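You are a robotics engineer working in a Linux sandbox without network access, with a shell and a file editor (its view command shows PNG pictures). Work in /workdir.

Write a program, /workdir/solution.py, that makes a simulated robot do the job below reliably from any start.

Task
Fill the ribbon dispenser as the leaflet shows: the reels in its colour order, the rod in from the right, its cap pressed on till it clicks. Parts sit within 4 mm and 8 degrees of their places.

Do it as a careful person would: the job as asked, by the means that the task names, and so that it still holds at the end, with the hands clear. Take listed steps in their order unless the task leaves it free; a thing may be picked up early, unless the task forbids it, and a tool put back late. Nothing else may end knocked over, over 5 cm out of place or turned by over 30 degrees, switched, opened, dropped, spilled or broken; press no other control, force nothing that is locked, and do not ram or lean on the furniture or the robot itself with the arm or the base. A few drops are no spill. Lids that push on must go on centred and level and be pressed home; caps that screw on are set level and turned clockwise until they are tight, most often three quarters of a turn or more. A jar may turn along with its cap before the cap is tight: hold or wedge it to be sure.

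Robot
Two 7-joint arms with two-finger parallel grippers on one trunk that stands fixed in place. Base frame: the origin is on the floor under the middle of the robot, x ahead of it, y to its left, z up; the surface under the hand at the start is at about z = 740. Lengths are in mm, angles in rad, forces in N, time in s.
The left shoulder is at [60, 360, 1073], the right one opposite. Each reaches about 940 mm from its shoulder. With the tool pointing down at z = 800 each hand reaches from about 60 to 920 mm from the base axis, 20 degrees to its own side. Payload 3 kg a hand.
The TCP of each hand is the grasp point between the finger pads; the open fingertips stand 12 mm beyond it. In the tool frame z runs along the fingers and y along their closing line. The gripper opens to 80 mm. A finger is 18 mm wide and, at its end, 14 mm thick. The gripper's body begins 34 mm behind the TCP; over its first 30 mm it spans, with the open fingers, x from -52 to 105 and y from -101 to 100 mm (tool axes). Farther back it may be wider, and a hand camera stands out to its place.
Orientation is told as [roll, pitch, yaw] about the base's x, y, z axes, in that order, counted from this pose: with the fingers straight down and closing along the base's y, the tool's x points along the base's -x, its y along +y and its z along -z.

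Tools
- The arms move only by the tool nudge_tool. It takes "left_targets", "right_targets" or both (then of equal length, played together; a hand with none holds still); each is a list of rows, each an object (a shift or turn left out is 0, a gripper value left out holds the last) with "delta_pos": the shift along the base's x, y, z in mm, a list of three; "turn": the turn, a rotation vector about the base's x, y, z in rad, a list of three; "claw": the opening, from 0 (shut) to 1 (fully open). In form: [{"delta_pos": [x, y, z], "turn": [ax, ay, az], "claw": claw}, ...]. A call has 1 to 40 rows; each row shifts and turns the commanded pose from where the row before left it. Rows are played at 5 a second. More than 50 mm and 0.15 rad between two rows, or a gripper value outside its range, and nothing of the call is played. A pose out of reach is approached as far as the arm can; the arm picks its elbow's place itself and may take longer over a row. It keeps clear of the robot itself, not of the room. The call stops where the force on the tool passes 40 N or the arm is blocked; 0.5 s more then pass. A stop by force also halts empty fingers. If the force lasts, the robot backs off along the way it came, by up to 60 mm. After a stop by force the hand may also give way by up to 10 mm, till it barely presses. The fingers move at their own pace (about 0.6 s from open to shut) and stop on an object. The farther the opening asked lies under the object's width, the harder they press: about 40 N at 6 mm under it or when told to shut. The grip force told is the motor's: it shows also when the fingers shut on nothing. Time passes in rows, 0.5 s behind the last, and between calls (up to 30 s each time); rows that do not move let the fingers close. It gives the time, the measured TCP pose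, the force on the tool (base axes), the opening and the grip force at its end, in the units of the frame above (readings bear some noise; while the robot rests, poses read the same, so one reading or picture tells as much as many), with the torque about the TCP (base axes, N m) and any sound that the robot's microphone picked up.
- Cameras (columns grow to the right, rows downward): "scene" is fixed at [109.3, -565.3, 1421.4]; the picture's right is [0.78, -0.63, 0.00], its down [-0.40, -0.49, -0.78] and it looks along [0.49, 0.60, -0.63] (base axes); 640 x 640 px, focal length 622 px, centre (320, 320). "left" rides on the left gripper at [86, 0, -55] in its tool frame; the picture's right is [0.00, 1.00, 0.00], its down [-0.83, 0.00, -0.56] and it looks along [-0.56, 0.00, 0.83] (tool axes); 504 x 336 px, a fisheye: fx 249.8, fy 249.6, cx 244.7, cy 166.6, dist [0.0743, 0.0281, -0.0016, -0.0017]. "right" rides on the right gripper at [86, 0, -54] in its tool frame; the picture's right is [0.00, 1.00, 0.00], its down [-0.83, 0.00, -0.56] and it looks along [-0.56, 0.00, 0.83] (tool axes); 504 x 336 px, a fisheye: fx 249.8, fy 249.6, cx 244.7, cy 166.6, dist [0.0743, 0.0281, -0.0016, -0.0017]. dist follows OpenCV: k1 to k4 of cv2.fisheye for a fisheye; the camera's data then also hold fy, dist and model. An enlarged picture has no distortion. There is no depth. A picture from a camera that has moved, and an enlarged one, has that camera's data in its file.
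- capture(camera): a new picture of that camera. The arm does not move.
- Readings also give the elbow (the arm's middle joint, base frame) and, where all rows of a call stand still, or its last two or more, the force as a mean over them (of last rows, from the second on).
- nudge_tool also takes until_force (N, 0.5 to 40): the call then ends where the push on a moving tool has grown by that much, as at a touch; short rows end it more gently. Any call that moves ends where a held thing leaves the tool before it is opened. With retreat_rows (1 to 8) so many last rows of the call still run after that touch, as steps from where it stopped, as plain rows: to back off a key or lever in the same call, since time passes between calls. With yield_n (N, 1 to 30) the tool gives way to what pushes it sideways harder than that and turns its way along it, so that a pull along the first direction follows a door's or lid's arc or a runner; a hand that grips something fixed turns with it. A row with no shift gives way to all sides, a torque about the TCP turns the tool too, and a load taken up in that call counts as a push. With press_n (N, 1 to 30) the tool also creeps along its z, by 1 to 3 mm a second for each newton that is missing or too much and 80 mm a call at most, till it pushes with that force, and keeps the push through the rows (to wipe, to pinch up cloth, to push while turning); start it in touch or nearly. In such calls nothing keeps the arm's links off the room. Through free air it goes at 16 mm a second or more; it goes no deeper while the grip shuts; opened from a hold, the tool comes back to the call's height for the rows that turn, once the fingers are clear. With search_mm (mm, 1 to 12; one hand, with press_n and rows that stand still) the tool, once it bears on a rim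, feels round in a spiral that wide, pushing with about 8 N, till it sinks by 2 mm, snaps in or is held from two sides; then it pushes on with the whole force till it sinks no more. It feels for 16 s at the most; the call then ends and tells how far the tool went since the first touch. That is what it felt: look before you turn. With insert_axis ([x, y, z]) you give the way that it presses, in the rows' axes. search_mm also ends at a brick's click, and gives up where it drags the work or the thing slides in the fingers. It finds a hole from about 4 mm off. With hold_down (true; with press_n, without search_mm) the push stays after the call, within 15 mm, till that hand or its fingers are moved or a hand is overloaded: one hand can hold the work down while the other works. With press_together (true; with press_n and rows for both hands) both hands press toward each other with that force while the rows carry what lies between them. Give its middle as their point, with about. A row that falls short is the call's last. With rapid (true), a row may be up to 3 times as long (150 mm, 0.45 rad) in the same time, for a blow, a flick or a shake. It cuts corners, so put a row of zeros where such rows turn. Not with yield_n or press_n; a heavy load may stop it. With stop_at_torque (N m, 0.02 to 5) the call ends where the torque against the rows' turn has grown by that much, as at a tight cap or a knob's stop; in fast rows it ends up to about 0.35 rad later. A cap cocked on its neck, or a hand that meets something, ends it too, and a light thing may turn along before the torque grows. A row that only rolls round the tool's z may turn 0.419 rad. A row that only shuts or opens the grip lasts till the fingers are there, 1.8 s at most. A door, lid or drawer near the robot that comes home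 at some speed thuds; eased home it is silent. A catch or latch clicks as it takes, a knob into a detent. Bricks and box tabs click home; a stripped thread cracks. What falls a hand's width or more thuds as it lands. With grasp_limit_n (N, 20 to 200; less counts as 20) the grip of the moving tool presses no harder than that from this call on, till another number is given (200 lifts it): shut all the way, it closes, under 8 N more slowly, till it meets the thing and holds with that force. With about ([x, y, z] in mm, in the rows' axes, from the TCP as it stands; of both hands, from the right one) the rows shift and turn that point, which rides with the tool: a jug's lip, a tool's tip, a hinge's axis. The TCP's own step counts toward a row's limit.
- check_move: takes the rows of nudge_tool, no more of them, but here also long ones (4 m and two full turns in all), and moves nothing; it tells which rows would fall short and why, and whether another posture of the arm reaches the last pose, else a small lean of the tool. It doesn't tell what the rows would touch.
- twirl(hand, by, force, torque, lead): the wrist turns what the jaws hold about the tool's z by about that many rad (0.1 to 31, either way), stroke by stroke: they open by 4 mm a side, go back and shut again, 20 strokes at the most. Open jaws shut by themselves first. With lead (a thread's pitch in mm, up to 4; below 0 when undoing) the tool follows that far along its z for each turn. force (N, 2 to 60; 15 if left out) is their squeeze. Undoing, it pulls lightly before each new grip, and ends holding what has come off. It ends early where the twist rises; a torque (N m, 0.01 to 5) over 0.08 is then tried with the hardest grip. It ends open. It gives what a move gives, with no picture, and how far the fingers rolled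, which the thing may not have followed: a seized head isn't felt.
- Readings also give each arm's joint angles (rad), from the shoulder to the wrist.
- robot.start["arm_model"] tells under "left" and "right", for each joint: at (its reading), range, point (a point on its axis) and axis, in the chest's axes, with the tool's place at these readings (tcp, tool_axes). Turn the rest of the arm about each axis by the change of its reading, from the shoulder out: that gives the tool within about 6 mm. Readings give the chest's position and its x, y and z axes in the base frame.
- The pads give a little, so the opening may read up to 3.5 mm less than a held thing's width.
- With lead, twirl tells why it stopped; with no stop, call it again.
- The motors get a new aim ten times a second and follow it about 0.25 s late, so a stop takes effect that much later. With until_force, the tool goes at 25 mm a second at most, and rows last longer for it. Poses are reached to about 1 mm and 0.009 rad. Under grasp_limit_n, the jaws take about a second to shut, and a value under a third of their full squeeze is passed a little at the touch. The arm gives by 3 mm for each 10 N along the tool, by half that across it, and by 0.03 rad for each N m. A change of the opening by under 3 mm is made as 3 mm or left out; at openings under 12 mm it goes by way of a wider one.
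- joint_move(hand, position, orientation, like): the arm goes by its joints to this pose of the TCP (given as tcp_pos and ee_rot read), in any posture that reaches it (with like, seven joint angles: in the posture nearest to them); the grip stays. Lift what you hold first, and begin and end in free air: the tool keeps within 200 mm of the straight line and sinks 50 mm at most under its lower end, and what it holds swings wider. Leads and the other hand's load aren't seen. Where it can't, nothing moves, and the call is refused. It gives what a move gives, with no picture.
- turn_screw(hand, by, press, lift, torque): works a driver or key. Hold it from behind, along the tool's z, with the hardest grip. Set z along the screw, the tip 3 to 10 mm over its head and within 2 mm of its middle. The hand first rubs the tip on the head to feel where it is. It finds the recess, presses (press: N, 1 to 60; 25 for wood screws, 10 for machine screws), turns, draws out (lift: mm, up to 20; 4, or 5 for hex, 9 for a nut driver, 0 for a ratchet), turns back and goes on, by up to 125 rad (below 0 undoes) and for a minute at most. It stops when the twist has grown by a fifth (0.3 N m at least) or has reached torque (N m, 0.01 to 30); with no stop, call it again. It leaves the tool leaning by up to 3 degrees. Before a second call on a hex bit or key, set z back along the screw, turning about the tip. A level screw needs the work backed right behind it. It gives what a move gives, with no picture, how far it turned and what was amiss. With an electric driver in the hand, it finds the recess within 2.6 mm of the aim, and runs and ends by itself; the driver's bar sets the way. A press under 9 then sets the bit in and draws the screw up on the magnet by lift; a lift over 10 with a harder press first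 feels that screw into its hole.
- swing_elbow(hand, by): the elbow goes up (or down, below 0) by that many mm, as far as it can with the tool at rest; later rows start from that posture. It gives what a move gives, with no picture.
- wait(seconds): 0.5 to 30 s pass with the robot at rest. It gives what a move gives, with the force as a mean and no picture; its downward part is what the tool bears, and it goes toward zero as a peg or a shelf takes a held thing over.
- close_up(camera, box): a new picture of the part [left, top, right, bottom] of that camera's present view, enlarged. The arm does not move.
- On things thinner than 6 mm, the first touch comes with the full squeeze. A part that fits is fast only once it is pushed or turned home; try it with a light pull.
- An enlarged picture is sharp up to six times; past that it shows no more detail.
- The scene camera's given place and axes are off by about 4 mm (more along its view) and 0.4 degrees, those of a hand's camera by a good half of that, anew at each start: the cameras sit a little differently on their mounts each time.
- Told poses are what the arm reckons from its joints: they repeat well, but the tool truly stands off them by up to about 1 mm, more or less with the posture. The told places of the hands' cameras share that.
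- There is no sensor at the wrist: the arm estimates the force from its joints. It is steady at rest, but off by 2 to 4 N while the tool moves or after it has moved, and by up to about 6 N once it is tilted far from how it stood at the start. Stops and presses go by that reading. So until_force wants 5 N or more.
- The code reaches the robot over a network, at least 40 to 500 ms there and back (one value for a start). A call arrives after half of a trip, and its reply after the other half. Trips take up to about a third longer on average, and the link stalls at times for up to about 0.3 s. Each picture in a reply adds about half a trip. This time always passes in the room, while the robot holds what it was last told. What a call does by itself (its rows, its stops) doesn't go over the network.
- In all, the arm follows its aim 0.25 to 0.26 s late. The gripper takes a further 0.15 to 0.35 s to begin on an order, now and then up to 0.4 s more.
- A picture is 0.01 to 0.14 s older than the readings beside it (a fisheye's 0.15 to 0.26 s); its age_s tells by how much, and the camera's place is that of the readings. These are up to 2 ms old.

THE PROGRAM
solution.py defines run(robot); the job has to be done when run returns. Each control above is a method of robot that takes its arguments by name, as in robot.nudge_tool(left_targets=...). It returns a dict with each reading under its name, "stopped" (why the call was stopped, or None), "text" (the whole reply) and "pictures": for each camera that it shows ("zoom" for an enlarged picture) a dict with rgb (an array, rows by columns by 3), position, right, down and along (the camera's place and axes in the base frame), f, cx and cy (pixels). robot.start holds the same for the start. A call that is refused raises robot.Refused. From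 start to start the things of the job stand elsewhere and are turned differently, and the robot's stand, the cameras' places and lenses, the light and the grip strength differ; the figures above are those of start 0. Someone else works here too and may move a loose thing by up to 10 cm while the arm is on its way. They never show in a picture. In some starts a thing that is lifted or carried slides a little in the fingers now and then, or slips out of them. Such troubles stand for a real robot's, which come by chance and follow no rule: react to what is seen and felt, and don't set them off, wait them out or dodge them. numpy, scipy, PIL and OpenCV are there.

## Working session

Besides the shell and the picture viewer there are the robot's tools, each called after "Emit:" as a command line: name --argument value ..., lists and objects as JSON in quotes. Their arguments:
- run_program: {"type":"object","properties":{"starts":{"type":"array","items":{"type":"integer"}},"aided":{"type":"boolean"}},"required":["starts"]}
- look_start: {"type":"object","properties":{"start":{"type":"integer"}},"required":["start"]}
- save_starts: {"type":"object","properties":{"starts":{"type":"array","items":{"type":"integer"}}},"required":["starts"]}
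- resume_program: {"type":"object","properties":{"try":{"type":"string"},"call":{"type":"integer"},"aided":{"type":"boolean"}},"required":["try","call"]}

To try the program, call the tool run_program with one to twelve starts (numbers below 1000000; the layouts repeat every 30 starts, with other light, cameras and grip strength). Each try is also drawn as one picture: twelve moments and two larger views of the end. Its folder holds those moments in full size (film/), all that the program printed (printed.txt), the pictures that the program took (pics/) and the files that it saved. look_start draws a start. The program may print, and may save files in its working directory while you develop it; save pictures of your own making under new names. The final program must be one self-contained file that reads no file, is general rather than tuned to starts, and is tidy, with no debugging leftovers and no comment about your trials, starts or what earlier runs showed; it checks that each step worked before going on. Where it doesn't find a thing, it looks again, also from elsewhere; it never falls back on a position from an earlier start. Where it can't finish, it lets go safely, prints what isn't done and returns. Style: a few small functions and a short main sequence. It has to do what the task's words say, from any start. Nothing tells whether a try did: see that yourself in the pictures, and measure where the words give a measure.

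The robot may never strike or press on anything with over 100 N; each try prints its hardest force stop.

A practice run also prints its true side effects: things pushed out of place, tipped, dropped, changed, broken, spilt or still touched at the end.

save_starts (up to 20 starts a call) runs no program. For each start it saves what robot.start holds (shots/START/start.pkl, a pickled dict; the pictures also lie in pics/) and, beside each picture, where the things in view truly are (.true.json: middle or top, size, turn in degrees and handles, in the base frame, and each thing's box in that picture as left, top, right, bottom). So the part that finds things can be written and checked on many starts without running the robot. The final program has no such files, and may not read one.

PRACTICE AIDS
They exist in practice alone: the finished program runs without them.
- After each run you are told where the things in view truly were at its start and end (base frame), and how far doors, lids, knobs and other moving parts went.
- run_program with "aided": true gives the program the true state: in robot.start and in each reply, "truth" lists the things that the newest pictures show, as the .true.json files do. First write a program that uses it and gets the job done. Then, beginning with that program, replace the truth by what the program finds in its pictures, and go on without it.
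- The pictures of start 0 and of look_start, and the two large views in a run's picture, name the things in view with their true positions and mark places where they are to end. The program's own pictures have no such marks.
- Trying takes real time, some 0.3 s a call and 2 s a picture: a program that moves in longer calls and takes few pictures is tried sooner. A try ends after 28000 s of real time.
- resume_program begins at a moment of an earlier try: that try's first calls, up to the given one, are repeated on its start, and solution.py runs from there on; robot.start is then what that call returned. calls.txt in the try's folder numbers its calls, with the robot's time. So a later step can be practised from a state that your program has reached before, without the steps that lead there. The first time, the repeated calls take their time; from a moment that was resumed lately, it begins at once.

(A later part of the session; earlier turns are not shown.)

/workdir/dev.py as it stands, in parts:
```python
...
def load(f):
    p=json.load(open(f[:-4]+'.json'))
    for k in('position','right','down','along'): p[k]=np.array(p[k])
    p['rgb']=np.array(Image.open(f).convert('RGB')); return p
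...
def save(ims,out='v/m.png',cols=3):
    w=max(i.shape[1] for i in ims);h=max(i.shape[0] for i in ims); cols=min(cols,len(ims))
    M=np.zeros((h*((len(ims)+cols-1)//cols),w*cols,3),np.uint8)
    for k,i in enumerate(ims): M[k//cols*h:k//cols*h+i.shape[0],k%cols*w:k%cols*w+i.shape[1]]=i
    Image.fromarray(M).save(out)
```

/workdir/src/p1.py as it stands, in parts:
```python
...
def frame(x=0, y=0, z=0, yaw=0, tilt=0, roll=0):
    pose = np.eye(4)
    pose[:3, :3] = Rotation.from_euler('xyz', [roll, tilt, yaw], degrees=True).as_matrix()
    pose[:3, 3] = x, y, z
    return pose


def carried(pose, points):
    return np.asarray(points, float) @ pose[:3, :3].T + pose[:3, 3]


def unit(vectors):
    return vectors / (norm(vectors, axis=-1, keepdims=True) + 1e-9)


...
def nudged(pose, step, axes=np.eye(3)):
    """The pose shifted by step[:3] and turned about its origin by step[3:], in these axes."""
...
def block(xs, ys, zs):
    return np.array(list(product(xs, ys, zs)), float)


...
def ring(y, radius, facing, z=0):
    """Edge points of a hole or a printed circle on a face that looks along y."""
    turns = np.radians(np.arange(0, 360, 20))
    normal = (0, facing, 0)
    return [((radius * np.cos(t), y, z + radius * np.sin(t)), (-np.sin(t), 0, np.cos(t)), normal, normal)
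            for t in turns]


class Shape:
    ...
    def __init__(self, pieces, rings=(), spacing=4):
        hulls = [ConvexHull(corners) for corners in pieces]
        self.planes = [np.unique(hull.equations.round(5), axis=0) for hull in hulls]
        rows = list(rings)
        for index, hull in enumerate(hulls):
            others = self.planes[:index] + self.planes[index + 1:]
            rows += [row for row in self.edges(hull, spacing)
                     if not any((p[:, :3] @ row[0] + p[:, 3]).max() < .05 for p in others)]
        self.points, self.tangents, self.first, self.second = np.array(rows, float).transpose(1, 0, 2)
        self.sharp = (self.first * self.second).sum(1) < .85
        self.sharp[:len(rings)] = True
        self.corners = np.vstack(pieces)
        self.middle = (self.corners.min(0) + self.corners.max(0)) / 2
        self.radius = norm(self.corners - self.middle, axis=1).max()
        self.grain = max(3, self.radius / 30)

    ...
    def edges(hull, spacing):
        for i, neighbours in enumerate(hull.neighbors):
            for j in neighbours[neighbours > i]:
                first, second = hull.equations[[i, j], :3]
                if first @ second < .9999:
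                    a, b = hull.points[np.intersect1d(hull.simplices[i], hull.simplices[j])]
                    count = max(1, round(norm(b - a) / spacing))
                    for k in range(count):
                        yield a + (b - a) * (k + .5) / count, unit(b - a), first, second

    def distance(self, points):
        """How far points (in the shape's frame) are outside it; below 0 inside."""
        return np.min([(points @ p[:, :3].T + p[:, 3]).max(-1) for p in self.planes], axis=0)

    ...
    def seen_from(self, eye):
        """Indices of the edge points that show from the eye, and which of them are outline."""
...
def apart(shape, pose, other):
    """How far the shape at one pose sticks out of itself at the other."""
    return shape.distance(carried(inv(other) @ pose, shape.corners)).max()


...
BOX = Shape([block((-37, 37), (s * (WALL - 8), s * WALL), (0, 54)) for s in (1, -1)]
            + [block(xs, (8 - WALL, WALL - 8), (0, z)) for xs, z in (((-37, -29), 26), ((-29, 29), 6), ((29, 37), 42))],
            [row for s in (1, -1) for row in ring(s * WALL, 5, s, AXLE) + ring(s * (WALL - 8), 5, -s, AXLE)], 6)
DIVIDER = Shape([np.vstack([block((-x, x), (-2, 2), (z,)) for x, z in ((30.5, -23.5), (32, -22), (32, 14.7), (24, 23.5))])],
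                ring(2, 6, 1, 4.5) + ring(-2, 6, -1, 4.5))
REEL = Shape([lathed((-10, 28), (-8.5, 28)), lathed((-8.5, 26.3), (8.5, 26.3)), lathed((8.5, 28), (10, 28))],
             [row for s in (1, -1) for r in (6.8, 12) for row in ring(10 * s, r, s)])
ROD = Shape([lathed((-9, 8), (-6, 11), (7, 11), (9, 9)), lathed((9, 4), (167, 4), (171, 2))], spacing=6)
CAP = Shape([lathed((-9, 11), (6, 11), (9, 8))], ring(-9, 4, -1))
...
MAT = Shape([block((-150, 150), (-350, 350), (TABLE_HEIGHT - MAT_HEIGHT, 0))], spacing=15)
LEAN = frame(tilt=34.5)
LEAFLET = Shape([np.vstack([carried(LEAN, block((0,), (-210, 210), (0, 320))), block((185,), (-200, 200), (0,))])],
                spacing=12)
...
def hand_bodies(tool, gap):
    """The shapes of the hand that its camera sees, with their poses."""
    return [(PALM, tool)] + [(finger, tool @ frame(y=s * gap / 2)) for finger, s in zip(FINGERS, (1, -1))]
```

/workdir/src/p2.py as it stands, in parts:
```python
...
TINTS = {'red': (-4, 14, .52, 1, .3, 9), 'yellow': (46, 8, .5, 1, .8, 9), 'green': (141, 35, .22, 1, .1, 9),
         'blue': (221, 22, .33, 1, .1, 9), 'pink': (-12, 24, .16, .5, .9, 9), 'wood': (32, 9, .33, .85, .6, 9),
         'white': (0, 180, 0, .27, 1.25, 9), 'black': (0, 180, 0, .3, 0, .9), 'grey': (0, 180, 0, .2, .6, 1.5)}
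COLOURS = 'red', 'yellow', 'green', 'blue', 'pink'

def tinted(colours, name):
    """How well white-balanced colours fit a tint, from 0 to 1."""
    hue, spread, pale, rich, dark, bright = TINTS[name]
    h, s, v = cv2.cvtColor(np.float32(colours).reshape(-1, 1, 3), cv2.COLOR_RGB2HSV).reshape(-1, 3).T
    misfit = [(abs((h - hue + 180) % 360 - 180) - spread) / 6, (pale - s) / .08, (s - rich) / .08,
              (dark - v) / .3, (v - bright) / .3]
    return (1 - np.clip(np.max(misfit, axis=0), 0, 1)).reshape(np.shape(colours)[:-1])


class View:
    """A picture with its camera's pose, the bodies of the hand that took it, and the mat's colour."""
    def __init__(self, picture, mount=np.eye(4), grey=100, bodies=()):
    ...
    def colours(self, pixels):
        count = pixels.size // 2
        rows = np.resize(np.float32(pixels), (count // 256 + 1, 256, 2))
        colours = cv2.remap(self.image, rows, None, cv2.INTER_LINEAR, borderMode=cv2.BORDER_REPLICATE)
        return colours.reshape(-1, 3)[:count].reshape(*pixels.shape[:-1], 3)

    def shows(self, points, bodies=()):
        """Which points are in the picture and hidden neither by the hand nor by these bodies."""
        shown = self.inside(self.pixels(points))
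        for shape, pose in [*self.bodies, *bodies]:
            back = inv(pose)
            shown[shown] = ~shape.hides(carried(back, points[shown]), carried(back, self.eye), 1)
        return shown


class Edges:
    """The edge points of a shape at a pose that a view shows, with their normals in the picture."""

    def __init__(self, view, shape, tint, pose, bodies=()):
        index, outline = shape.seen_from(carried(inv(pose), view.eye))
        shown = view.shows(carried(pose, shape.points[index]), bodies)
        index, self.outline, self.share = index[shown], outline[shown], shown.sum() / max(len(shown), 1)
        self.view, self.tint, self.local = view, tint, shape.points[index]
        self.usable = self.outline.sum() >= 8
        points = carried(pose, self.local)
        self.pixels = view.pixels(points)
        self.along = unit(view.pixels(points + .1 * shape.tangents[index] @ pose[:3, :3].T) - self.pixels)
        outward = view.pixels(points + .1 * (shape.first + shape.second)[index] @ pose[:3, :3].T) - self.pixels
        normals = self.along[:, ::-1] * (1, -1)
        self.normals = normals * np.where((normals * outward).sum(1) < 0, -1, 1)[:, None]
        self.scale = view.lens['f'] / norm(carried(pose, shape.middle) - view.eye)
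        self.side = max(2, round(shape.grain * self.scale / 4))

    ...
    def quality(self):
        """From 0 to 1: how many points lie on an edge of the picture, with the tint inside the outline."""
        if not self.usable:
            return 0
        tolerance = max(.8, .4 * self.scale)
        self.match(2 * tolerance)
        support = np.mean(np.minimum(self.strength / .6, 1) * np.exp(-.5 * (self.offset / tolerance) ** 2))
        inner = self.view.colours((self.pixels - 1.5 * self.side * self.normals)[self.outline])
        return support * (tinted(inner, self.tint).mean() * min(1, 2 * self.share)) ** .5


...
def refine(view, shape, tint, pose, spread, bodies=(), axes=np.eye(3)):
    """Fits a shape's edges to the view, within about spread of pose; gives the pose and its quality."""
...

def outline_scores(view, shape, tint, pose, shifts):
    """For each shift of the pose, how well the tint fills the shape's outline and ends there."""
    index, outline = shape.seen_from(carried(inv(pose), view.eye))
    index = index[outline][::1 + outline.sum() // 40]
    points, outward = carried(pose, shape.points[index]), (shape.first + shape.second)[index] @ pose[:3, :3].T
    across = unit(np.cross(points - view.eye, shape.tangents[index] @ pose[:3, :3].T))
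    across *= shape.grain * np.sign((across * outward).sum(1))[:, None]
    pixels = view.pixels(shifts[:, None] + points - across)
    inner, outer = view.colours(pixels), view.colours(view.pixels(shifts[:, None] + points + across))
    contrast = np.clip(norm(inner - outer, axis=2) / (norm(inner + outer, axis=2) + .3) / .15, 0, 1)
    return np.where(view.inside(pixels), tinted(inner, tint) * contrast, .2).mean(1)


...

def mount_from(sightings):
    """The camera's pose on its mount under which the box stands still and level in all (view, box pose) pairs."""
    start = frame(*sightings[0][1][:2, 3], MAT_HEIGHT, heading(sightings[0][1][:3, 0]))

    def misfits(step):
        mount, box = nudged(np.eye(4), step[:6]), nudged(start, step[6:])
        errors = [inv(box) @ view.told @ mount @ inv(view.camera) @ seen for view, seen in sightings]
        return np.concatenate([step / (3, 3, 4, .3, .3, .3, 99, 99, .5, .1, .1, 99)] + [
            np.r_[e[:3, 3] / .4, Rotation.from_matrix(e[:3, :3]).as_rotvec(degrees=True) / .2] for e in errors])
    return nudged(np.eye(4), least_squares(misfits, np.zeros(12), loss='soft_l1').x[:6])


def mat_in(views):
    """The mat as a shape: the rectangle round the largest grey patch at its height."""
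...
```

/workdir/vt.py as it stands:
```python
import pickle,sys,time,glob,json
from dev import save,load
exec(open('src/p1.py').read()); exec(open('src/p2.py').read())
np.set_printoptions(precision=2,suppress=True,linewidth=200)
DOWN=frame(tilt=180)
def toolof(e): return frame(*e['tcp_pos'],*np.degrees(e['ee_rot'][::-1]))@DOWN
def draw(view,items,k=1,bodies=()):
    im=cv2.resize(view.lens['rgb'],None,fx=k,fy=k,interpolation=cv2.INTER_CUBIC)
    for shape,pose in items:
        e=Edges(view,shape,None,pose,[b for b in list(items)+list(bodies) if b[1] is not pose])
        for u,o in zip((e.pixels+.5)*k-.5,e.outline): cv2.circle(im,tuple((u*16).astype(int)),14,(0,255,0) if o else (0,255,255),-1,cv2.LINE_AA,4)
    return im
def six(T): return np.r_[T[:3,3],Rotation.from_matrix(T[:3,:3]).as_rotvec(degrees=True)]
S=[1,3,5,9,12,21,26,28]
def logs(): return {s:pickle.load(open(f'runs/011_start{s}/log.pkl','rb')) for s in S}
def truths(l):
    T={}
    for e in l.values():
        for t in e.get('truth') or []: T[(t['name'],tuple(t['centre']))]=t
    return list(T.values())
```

View /workdir/v/m.png

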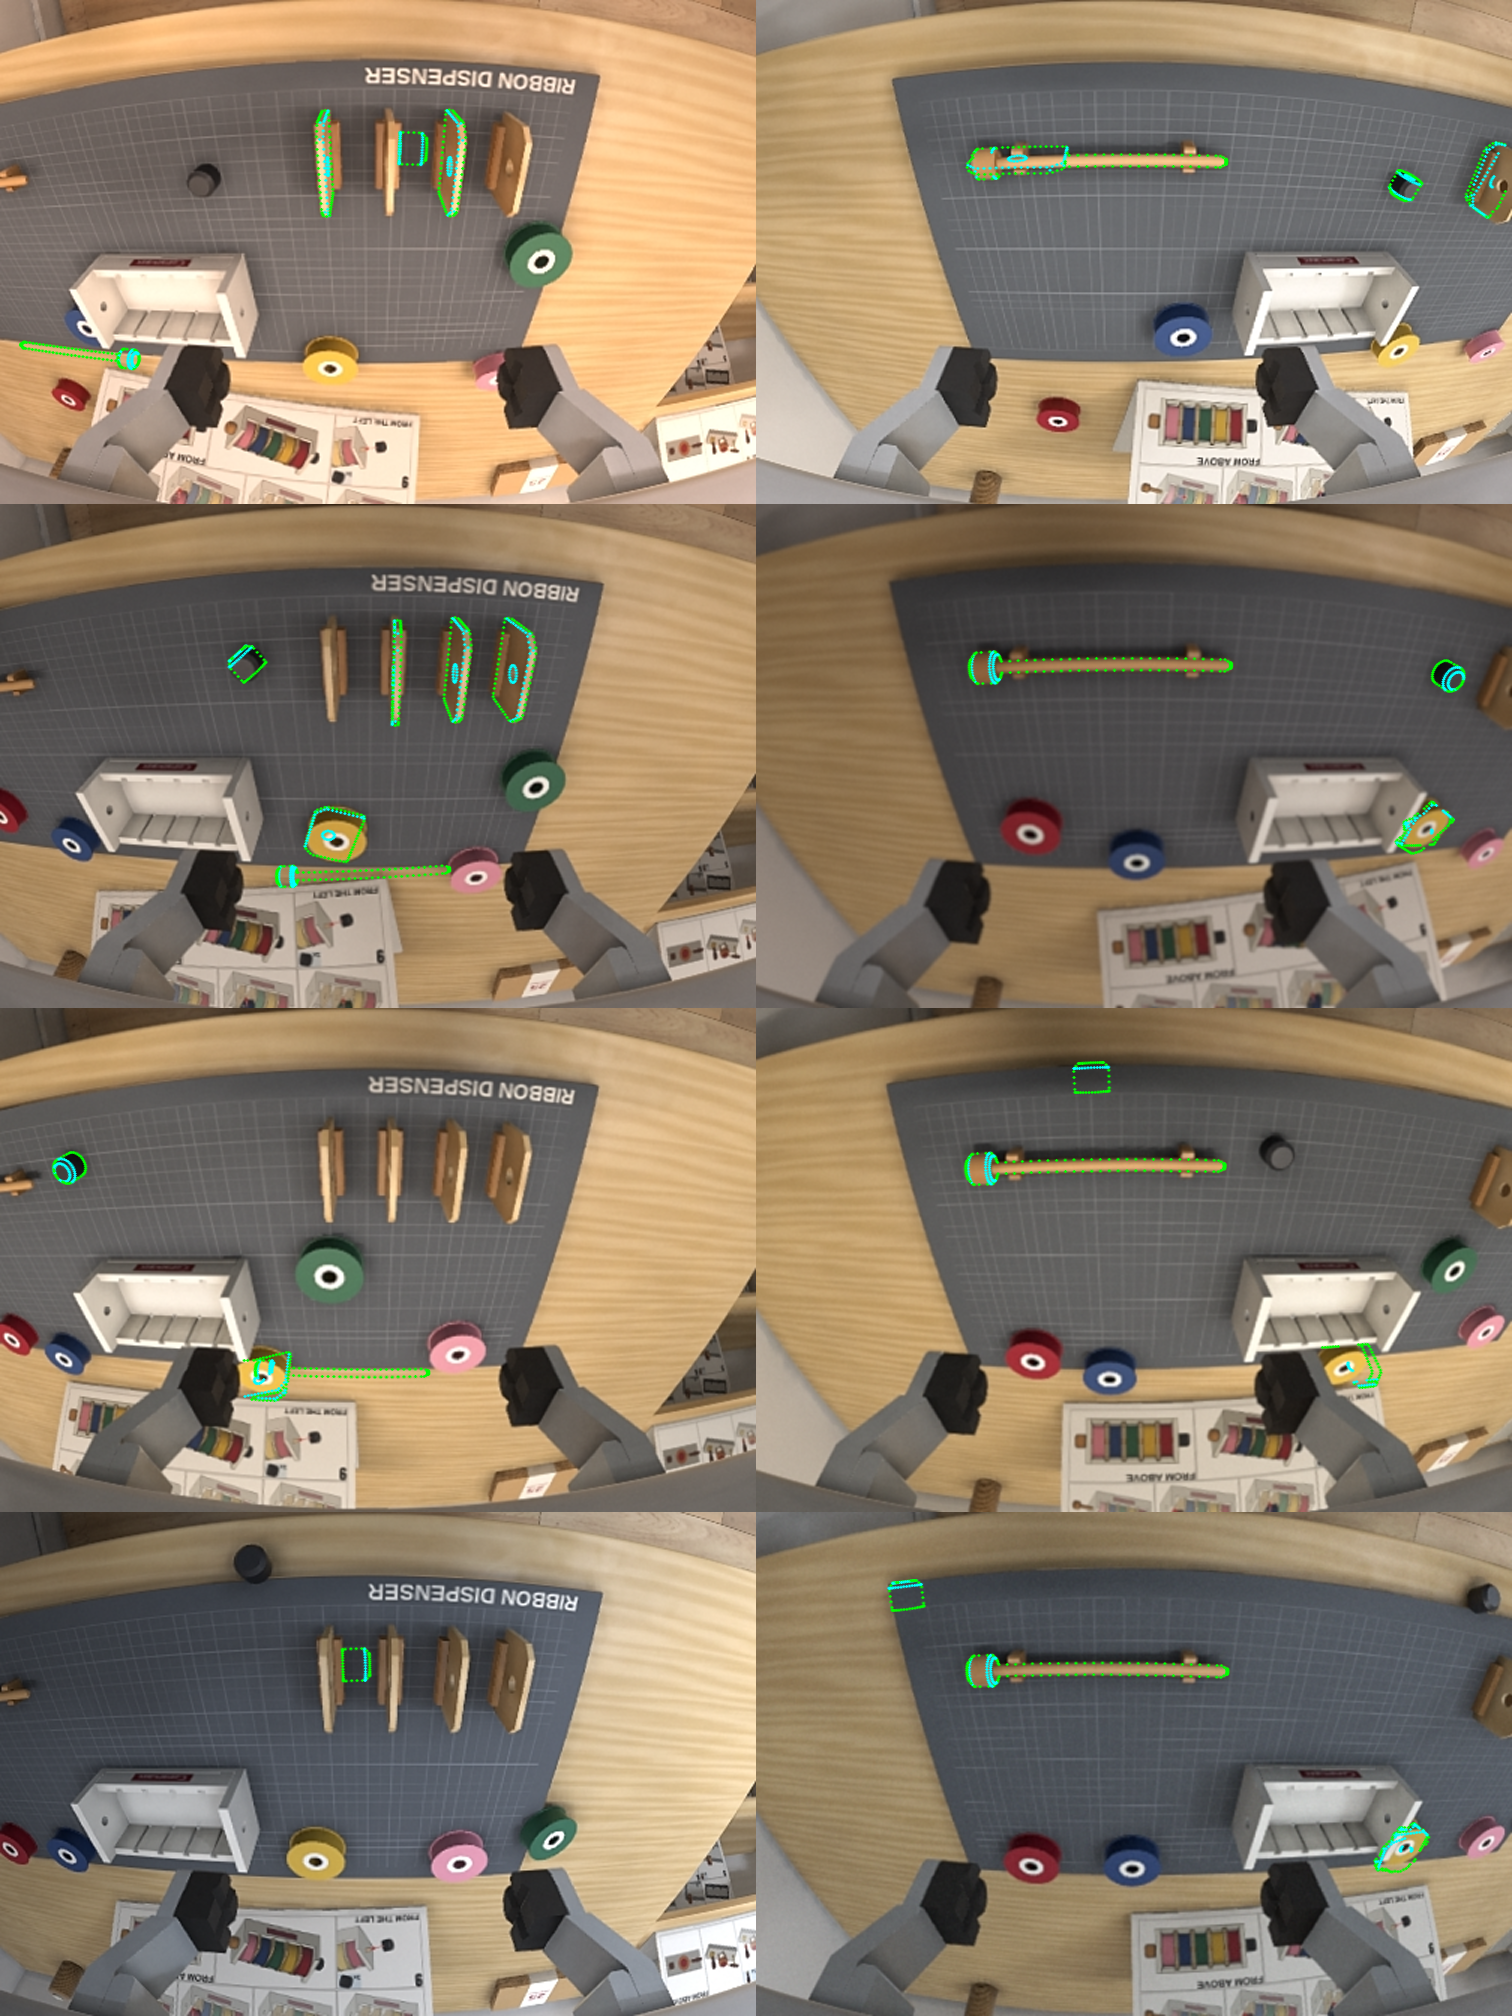

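```bash
cd /workdir && python3 - <<'E'
s=open('src/p1.py').read()
s=s.replace("(-np.sin(t), 0, np.cos(t)), normal, normal)","(-radius * np.sin(t) / 3, 0, radius * np.cos(t) / 3),\n             normal, normal)").replace('''normal, normal)
            for t in turns]''','''normal, normal) for t in turns]''')
s=s.replace("unit(b - a), first, second","(b - a) / count, first, second")
s=s.replace("self.points, self.tangents,","self.points, self.strokes,")
s=s.replace("self.corners = np.vstack(pieces)","self.pieces, self.corners = pieces, np.vstack(pieces)")
open('src/p1.py','w').write(s)
s=open('src/p2.py').read()
s=s.replace("'wood': (32, 9, .33, .85, .6, 9)","'wood': (32, 10, .24, .85, .6, 9)").replace("'black': (0, 180, 0, .3, 0, .9), 'grey': (0, 180, 0, .2, .6, 1.5)","'black': (0, 180, 0, .35, 0, .7), 'grey': (0, 180, 0, .2, .5, 1.7)")
s=s.replace('''        self.along = unit(view.pixels(points + .1 * shape.tangents[index] @ pose[:3, :3].T) - self.pixels)
''','''        strokes = view.pixels(points + .1 * shape.strokes[index] @ pose[:3, :3].T) - self.pixels
        self.along, self.lengths = unit(strokes), norm(strokes, axis=1) + 1e-6
''')
s=s.replace('''        support = np.mean(np.minimum(self.strength / .6, 1) * np.exp(-.5 * (self.offset / tolerance) ** 2))
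        inner = self.view.colours((self.pixels - 1.5 * self.side * self.normals)[self.outline])
        return support * (tinted(inner, self.tint).mean() * min(1, 2 * self.share)) ** .5
''','''        support = np.minimum(self.strength / .6, 1) * np.exp(-.5 * (self.offset / tolerance) ** 2)
        inner = self.view.colours((self.pixels - 1.5 * self.side * self.normals)[self.outline])
        return self.all_round(support) * (tinted(inner, self.tint).mean() * min(1, 2 * self.share)) ** .5

    def all_round(self, values):
        """A mean of the points' values that is low unless they are good on every side of the shape."""
        sides = np.maximum(self.normals @ SIDES, 0) ** 4 * self.lengths[:, None] / self.lengths.sum()
        return np.exp(np.log((values @ sides + .002) / (sides.sum(0) + .005)).mean(-1))
''')
s=s.replace('''

def tinted''','''SIDES = np.array([np.cos(np.arange(8) * np.pi / 4), np.sin(np.arange(8) * np.pi / 4)])


def tinted''',1)
s=s.replace('''    def __init__(self, view, shape, tint, pose, bodies=()):
        index, outline = shape.seen_from(carried(inv(pose), view.eye))
        shown = view.shows(carried(pose, shape.points[index]), bodies)
''','''    def __init__(self, view, shape, tint, pose, bodies=(), sketch=False):
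        index, outline = shape.seen_from(carried(inv(pose), view.eye))
        if sketch:
            shown = outline & (np.cumsum(outline) % (1 + outline.sum() // 48) == 0)
        else:
            shown = view.shows(carried(pose, shape.points[index]), bodies)
''')
s=s.replace('''        return shown


class Edges''','''        return shown

    def free_of(self, bodies):
        """A map of the picture that is 0 at its border, on the hand and on these bodies, else 1."""
        free = np.pad(np.ones(np.subtract(self.image.shape[:2], 4), np.uint8), 2)
        for shape, pose in [*self.bodies, *bodies]:
            for corners in shape.pieces:
                points = carried(pose, corners)
                points = points[(points - self.eye) @ self.camera[:3, 2] > 10]
                if len(points):
                    cv2.fillConvexPoly(free, cv2.convexHull(np.int32(self.pixels(points))), 0)
        return cv2.erode(free, np.ones((3, 3)))


class Edges''')
a=s.index('def outline_scores'); b=s.index('def mount_from')
s=s[:a]+'''def looked_up(free, pixels):
    return free[tuple(np.clip(np.int32(pixels[..., 1 - k] + .5), 0, free.shape[k] - 1) for k in (0, 1))] > 0


def outline_scores(view, free, shape, tint, pose, shifts):
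    """For each shift of the pose, how well the tint fills the shape's outline and ends there."""
    edges = Edges(view, shape, tint, pose, sketch=True)
    pixels = view.pixels(shifts[:, None] + carried(pose, edges.local))
    across = edges.normals * shape.grain * edges.scale * .9
    inner, outer = view.colours(pixels - across), view.colours(pixels + across)
    contrast = np.clip(norm(inner - outer, axis=2) / (norm(inner + outer, axis=2) + .3) / .18, 0, 1)
    return edges.all_round(np.where(looked_up(free, pixels), tinted(inner, tint) * contrast, .2))


def guesses(view, shape, tint, rests, spots, bodies, count=5):
    """The likeliest poses of a shape that rests on one of the spots in one of the ways (roll, height, yaw range)."""
    found, free = [], view.free_of(bodies)
    for roll, height, span in rests:
        places = spots + (0, 0, height)
        around = view.pixels(places[:, None] + block((-1, 0, 1), (-1, 0, 1), (0,)) * min(15, shape.radius / 3))
        places = places[(looked_up(free, around) * tinted(view.colours(around), tint)).sum(1) > 1.5]
        cells = np.unique(places[:, :2] // (20 * shape.grain), axis=0, return_inverse=True)[1].ravel()
        yaws = np.linspace(-span / 2, span / 2, 1 + 2 * int(span * shape.radius / shape.grain / 240))
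        for cell, yaw in product(np.unique(cells), yaws):
            middle = places[cells == cell].mean(0)
            pose, shifts = frame(*middle, yaw, roll=roll) @ frame(*-shape.middle), places[cells == cell] - middle
            scores = outline_scores(view, free, shape, tint, pose, shifts)
            found.append((scores.max(), nudged(pose, shifts[scores.argmax()])))
    best = []
    for score, pose in sorted(found, key=lambda item: -item[0]):
        if len(best) < count and score > .25 and all(apart(shape, pose, other) > 2 * shape.grain for other in best):
            best.append(pose)
    return best


'''+s[b:]
open('src/p2.py','w').write(s)
E
cat > t3.py <<'E'
from vt import *
L=logs(); M=pickle.load(open('mounts.pkl','rb')); ims=[]
K={'box':(BOX,'white',[(0,27,60)]),'leaf':(LEAFLET,'white',[(0,LEAFLET.middle[2]-8,50)]),'rod':(ROD,'wood',[(0,16,360)]),
 'cap':(CAP,'black',[(90,9,0),(-90,9,0),(0,11,360)]),'div':(DIVIDER,'wood',[(0,23.5,180),(90,2,360)])}
for c in COLOURS: K[c]=(REEL,c,[(90,10,0),(0,28,180)])
NAME={'box':'ribbon dispenser','leaf':'ribbon dispenser leaflet','rod':'wooden rod','cap':'end cap','div':'divider'}
for s in map(int,sys.argv[1].split(',')):
    l=L[s]; TT=truths(l); known=[]
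    mat=mat_in([View(l[n+h]['pic'],*M[s,h],hand_bodies(toolof(l[n+h]),80)) for n in('front_','back_') for h in('left','right')])
    for vn in sys.argv[2].split(','):
        h=vn.split('_')[1]; e=l[vn]; m,g=M[s,h]; v=View(e['pic'],m,g,hand_bodies(toolof(e),80)); items=[]; o=[]
        for n in sys.argv[3].split(','):
            sh,tint,rests=K[n]; t=time.time(); st=sh.grain*1.4
            spots=block(np.arange(280,1050,st),np.arange(-480,520,st),(748,))
            if n in('rod','div','box'): spots=spots[mat.distance(spots)<1]
            if n=='cap': spots=spots[mat.distance(spots)<40]
            G=guesses(v,sh,tint,rests,spots,items); t1=time.time()-t
            F=sorted([refine(v,sh,tint,p,(sh.grain,sh.grain,1.5,*([3,3,4] if sh.radius<80 else [.5,.5,2])),items) for p in G],key=lambda x:-x[1])
            tr=np.array([x['centre'] for x in TT if x['name']==NAME.get(n,'ribbon reel')])
            def err(p): c=carried(p,sh.middle); d=c-tr; return norm(d,axis=1).min()
            good=[(p,q) for p,q in F if err(p)<14]; bad=[(p,q) for p,q in F if err(p)>=14]
            o.append('%s '%n+('%.2f[%.0f]'%(good[0][1],err(good[0][0])) if good else '-')+('/%.2f'%bad[0][1] if bad else ''))
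            items+=[(sh,p) for p,q in F[:1] if q>.45]
        print(s,vn,' | '.join(o)); ims.append(draw(v,items,k=1.5))
save(ims[:8],'v/m.png',2)
E
time python3 t3.py 1,3,5,9,12,21,26,28 front_left,front_right box,red,yellow,green,blue,pink,rod,div,div,div,div,cap;  python3 t3.py 1,3,5,9,12,21,26,28 leaf_left,leaf_right leaf | paste - - - -
```

```text
1 front_left box 0.79[2]/0.28 | red 0.83[4]/0.44 | yellow 0.82[2]/0.46 | green 0.75[3]/0.30 | blue 0.84[4]/0.32 | pink 0.82[2]/0.45 | rod -/0.31 | div 0.75[2]/0.29 | div 0.80[2]/0.29 | div 0.67[2]/0.29 | div 0.58[10]/0.26 | cap 0.79[1]/0.23
1 front_right box 0.85[2] | red 0.86[2]/0.33 | yellow 0.82[2]/0.28 | green -/0.15 | blue 0.82[2]/0.39 | pink 0.80[3]/0.40 | rod 0.74[2]/0.47 | div 0.83[4]/0.56 | div -/0.41 | div -/0.41 | div -/0.41 | cap 0.53[1]/0.30
3 front_left box 0.89[2] | red 0.83[6]/0.48 | yellow 0.88[2]/0.43 | green 0.71[1]/0.32 | blue 0.83[5]/0.38 | pink 0.82[2]/0.43 | rod -/0.23 | div 0.81[1]/0.28 | div 0.81[3]/0.39 | div 0.78[1]/0.39 | div 0.68[4]/0.46 | cap 0.60[3]/0.29
3 front_right box 0.88[2]/0.40 | red 0.90[3]/0.44 | yellow 0.88[2]/0.34 | green - | blue 0.87[2]/0.31 | pink 0.79[2]/0.29 | rod 0.80[2]/0.40 | div 0.76[4]/0.51 | div -/0.39 | div -/0.39 | div -/0.39 | cap 0.54[1]/0.26
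5 front_left box 0.70[1]/0.36 | red 0.83[4]/0.37 | yellow 0.77[2]/0.50 | green 0.78[3]/0.27 | blue 0.78[1]/0.25 | pink 0.81[1]/0.43 | rod -/0.22 | div 0.65[3]/0.32 | div 0.00[3]/0.54 | div 0.38[11]/0.29 | div 0.38[11]/0.29 | cap 0.85[1]/0.14
5 front_right box 0.75[2] | red 0.85[3]/0.42 | yellow 0.76[4]/0.36 | green 0.79[4]/0.35 | blue 0.84[3]/0.38 | pink 0.77[6]/0.39 | rod 0.73[2]/0.47 | div 0.76[6]/0.43 | div -/0.43 | div -/0.43 | div -/0.43 | cap 0.41[1]/0.31
9 front_left box 0.85[2] | red -/0.68 | yellow 0.86[1]/0.42 | green 0.74[2]/0.35 | blue - | pink 0.51[4]/0.26 | rod -/0.29 | div 0.69[2]/0.33 | div 0.60[1]/0.35 | div 0.43[1]/0.35 | div 0.43[1]/0.35 | cap 0.60[3]/0.22
9 front_right box 0.85[2] | red 0.83[13]/0.27 | yellow 0.83[2]/0.48 | green -/0.13 | blue 0.85[2]/0.31 | pink -/0.30 | rod 0.80[1]/0.36 | div 0.81[5]/0.60 | div -/0.24 | div -/0.24 | div -/0.24 | cap 0.43[4]/0.33
12 front_left box 0.86[2]/0.25 | red 0.83[4]/0.43 | yellow 0.86[1]/0.47 | green 0.66[1]/0.36 | blue 0.77[1]/0.35 | pink 0.85[1]/0.42 | rod -/0.31 | div 0.85[1] | div 0.83[2] | div 0.76[1]/0.37 | div 0.61[11]/0.34 | cap 0.51[6]/0.30
12 front_right box 0.81[2]/0.28 | red 0.89[4]/0.44 | yellow 0.78[4]/0.43 | green - | blue 0.84[3]/0.37 | pink 0.79[4]/0.42 | rod 0.79[2] | div 0.66[5]/0.47 | div -/0.32 | div -/0.32 | div -/0.32 | cap -/0.48
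21 front_left box 0.87[1] | red 0.51[7]/0.14 | yellow 0.83[1]/0.48 | green 0.75[3]/0.32 | blue 0.85[1]/0.25 | pink 0.83[2]/0.43 | rod -/0.30 | div 0.80[3]/0.35 | div 0.69[3]/0.35 | div 0.68[5]/0.39 | div 0.60[2]/0.40 | cap 0.74[1]/0.35
21 front_right box 0.84[2]/0.36 | red 0.77[6]/0.21 | yellow 0.83[6]/0.45 | green - | blue 0.85[3]/0.36 | pink 0.78[4]/0.44 | rod 0.77[1]/0.49 | div 0.57[7]/0.48 | div -/0.29 | div -/0.29 | div -/0.29 | cap 0.34[5]/0.27
26 front_left box 0.86[2]/0.38 | red -/0.77 | yellow 0.84[1]/0.49 | green 0.78[2]/0.30 | blue 0.67[2]/0.33 | pink 0.82[1]/0.59 | rod -/0.29 | div 0.84[1]/0.28 | div 0.78[2] | div 0.73[3]/0.34 | div 0.73[1]/0.30 | cap 0.47[4]/0.18
26 front_right box 0.81[2]/0.43 | red 0.83[12]/0.37 | yellow 0.82[5]/0.43 | green -/0.18 | blue 0.82[2]/0.40 | pink 0.63[3]/0.51 | rod 0.73[1]/0.48 | div 0.80[7]/0.50 | div -/0.34 | div -/0.34 | div -/0.34 | cap 0.79[2]/0.33
28 front_left box 0.83[2]/0.33 | red 0.80[3]/0.42 | yellow 0.87[1]/0.42 | green 0.77[3]/0.35 | blue 0.75[3]/0.33 | pink 0.81[2]/0.42 | rod -/0.42 | div 0.82[2]/0.32 | div 0.68[3]/0.32 | div 0.48[11]/0.42 | div 0.84[2]/0.47 | cap 0.66[2]/0.32
28 front_right box 0.84[2]/0.25 | red 0.84[3]/0.34 | yellow 0.79[5]/0.50 | green -/0.13 | blue 0.82[2]/0.37 | pink 0.70[7]/0.33 | rod 0.77[1]/0.45 | div 0.49[8]/0.42 | div -/0.35 | div -/0.35 | div -/0.35 | cap 0.58[3]/0.38
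1 leaf_left leaf 0.70[4]/0.58	1 leaf_right leaf 0.61[10]/0.61	3 leaf_left leaf 0.77[7]/0.47	3 leaf_right leaf 0.76[4]/0.41
5 leaf_left leaf 0.70[4]/0.58	5 leaf_right leaf 0.69[8]/0.50	9 leaf_left leaf -/0.54	9 leaf_right leaf 0.74[3]/0.42
12 leaf_left leaf 0.70[8]/0.46	12 leaf_right leaf 0.69[10]/0.55	21 leaf_left leaf 0.75[6]/0.51	21 leaf_right leaf 0.57[8]/0.53
26 leaf_left leaf 0.73[9]/0.48	26 leaf_right leaf 0.73[7]/0.47	28 leaf_left leaf 0.71[8]/0.54	28 leaf_right leaf 0.69[7]/0.55
real	4m32.649s
user	4m19.094s
sys	0m2.372s
```

```bash
cd /workdir && cat > t5.py <<'E'
from vt import *
L=logs(); M=pickle.load(open('mounts.pkl','rb')); ims=[]; o=[]
for s in (9,21,1):
  for h in('left','right'):
    e=L[s]['leaf_'+h]; m,g=M[s,h]; v=View(e['pic'],m,g,hand_bodies(toolof(e),80))
    t=[t for t in truths(L[s]) if t['name'].endswith('leaflet')][0]
    P=frame(*t['centre'][:2],740,t['yaw']+90)@frame(-96.5)
    ims.append(draw(v,[(LEAFLET,P)],k=1.4))
    if s==9:
        e=L[s]['leafzoom_'+h]; v=View(e['pic'],m,g); y,z=np.meshgrid(np.arange(240,-240,-.5),np.arange(110,-20,-.5))
        im=np.uint8(np.clip(v.colours(v.pixels(carried(P@LEAN,np.dstack([0*y,y,z]))))*90,0,255)); im[::40,::4]=(255,0,0); im[::4,::40]=(255,0,0); o.append(im)
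save(ims,'v/m.png',2); save(o,'v/m2.png',1); print(t)
E
python3 t5.py
```

```text
{'name': 'ribbon dispenser leaflet', 'centre': [890.0, 29.0, 873.0], 'size': [420.0, 193.0, 265.0], 'yaw': -95.0, 'tilt': 0, 'foot_top_z': [740.0, 1005.0]}
```

View /workdir/v/m.png

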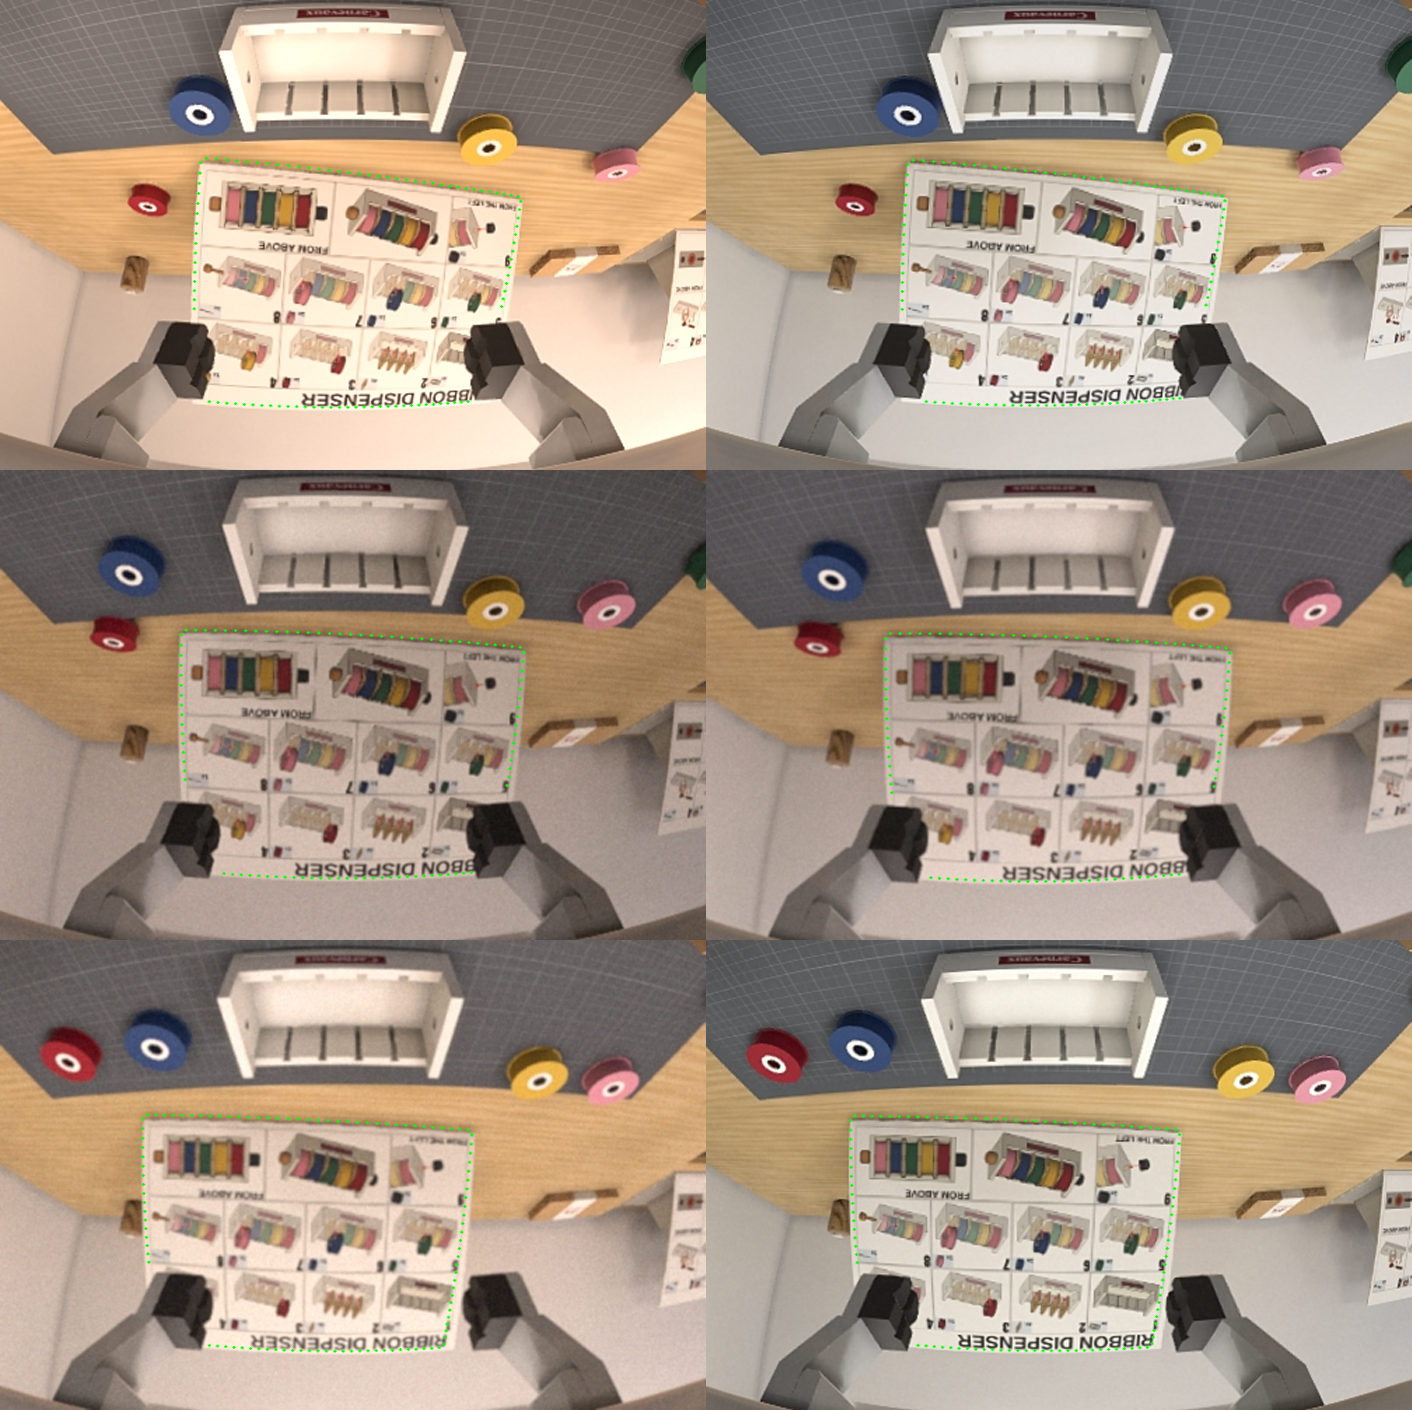

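View /workdir/v/m2.png

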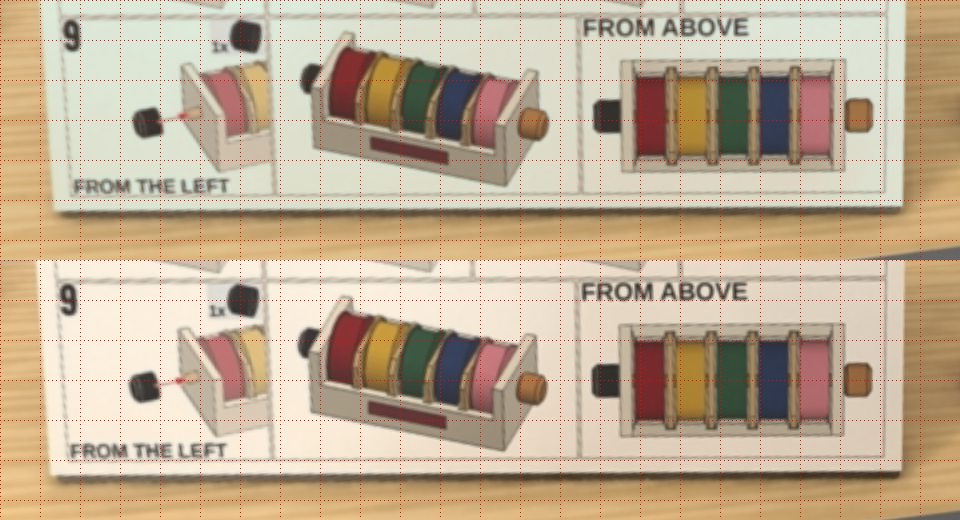

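```bash
cd /workdir && grep -m1 dict_keys runs/011_start1/printed.txt; cat > t6.py <<'E'
from vt import *
L=logs(); M=pickle.load(open('mounts.pkl','rb')); o=[]
for s in S:
  for h in('left','right'):
    e=L[s]['leaf_'+h]; m,g=M[s,h]; v=View(e['pic'],m,g,hand_bodies(toolof(e),80))
    t=[t for t in truths(L[s]) if t['name'].endswith('leaflet')][0]
    P=frame(*t['centre'][:2],740,t['yaw']+90)@frame(-96.5)
    T,q=refine(v,LEAFLET,'white',P,(5,3,1,.2,3,1),axes=P[:3,:3]); o.append(np.r_[six(inv(P)@T),q])
print(np.median(o,0),np.std(o,0))
E
sed -i 's/LEAN = frame(tilt=34.5)/LEAN = frame(tilt=32)/; s/(-210, 210), (0, 320)/(-210, 210), (3, 312)/' src/p1.py; python3 t6.py
```

```text
dict_keys(['stopped', 'text', 'taken', 'truth', 'pictures'])
[ 3.31 -2.95 -0.22  0.02 -0.9   0.2   0.82] [1.29 2.81 0.3  0.05 0.55 0.36 0.03]
```

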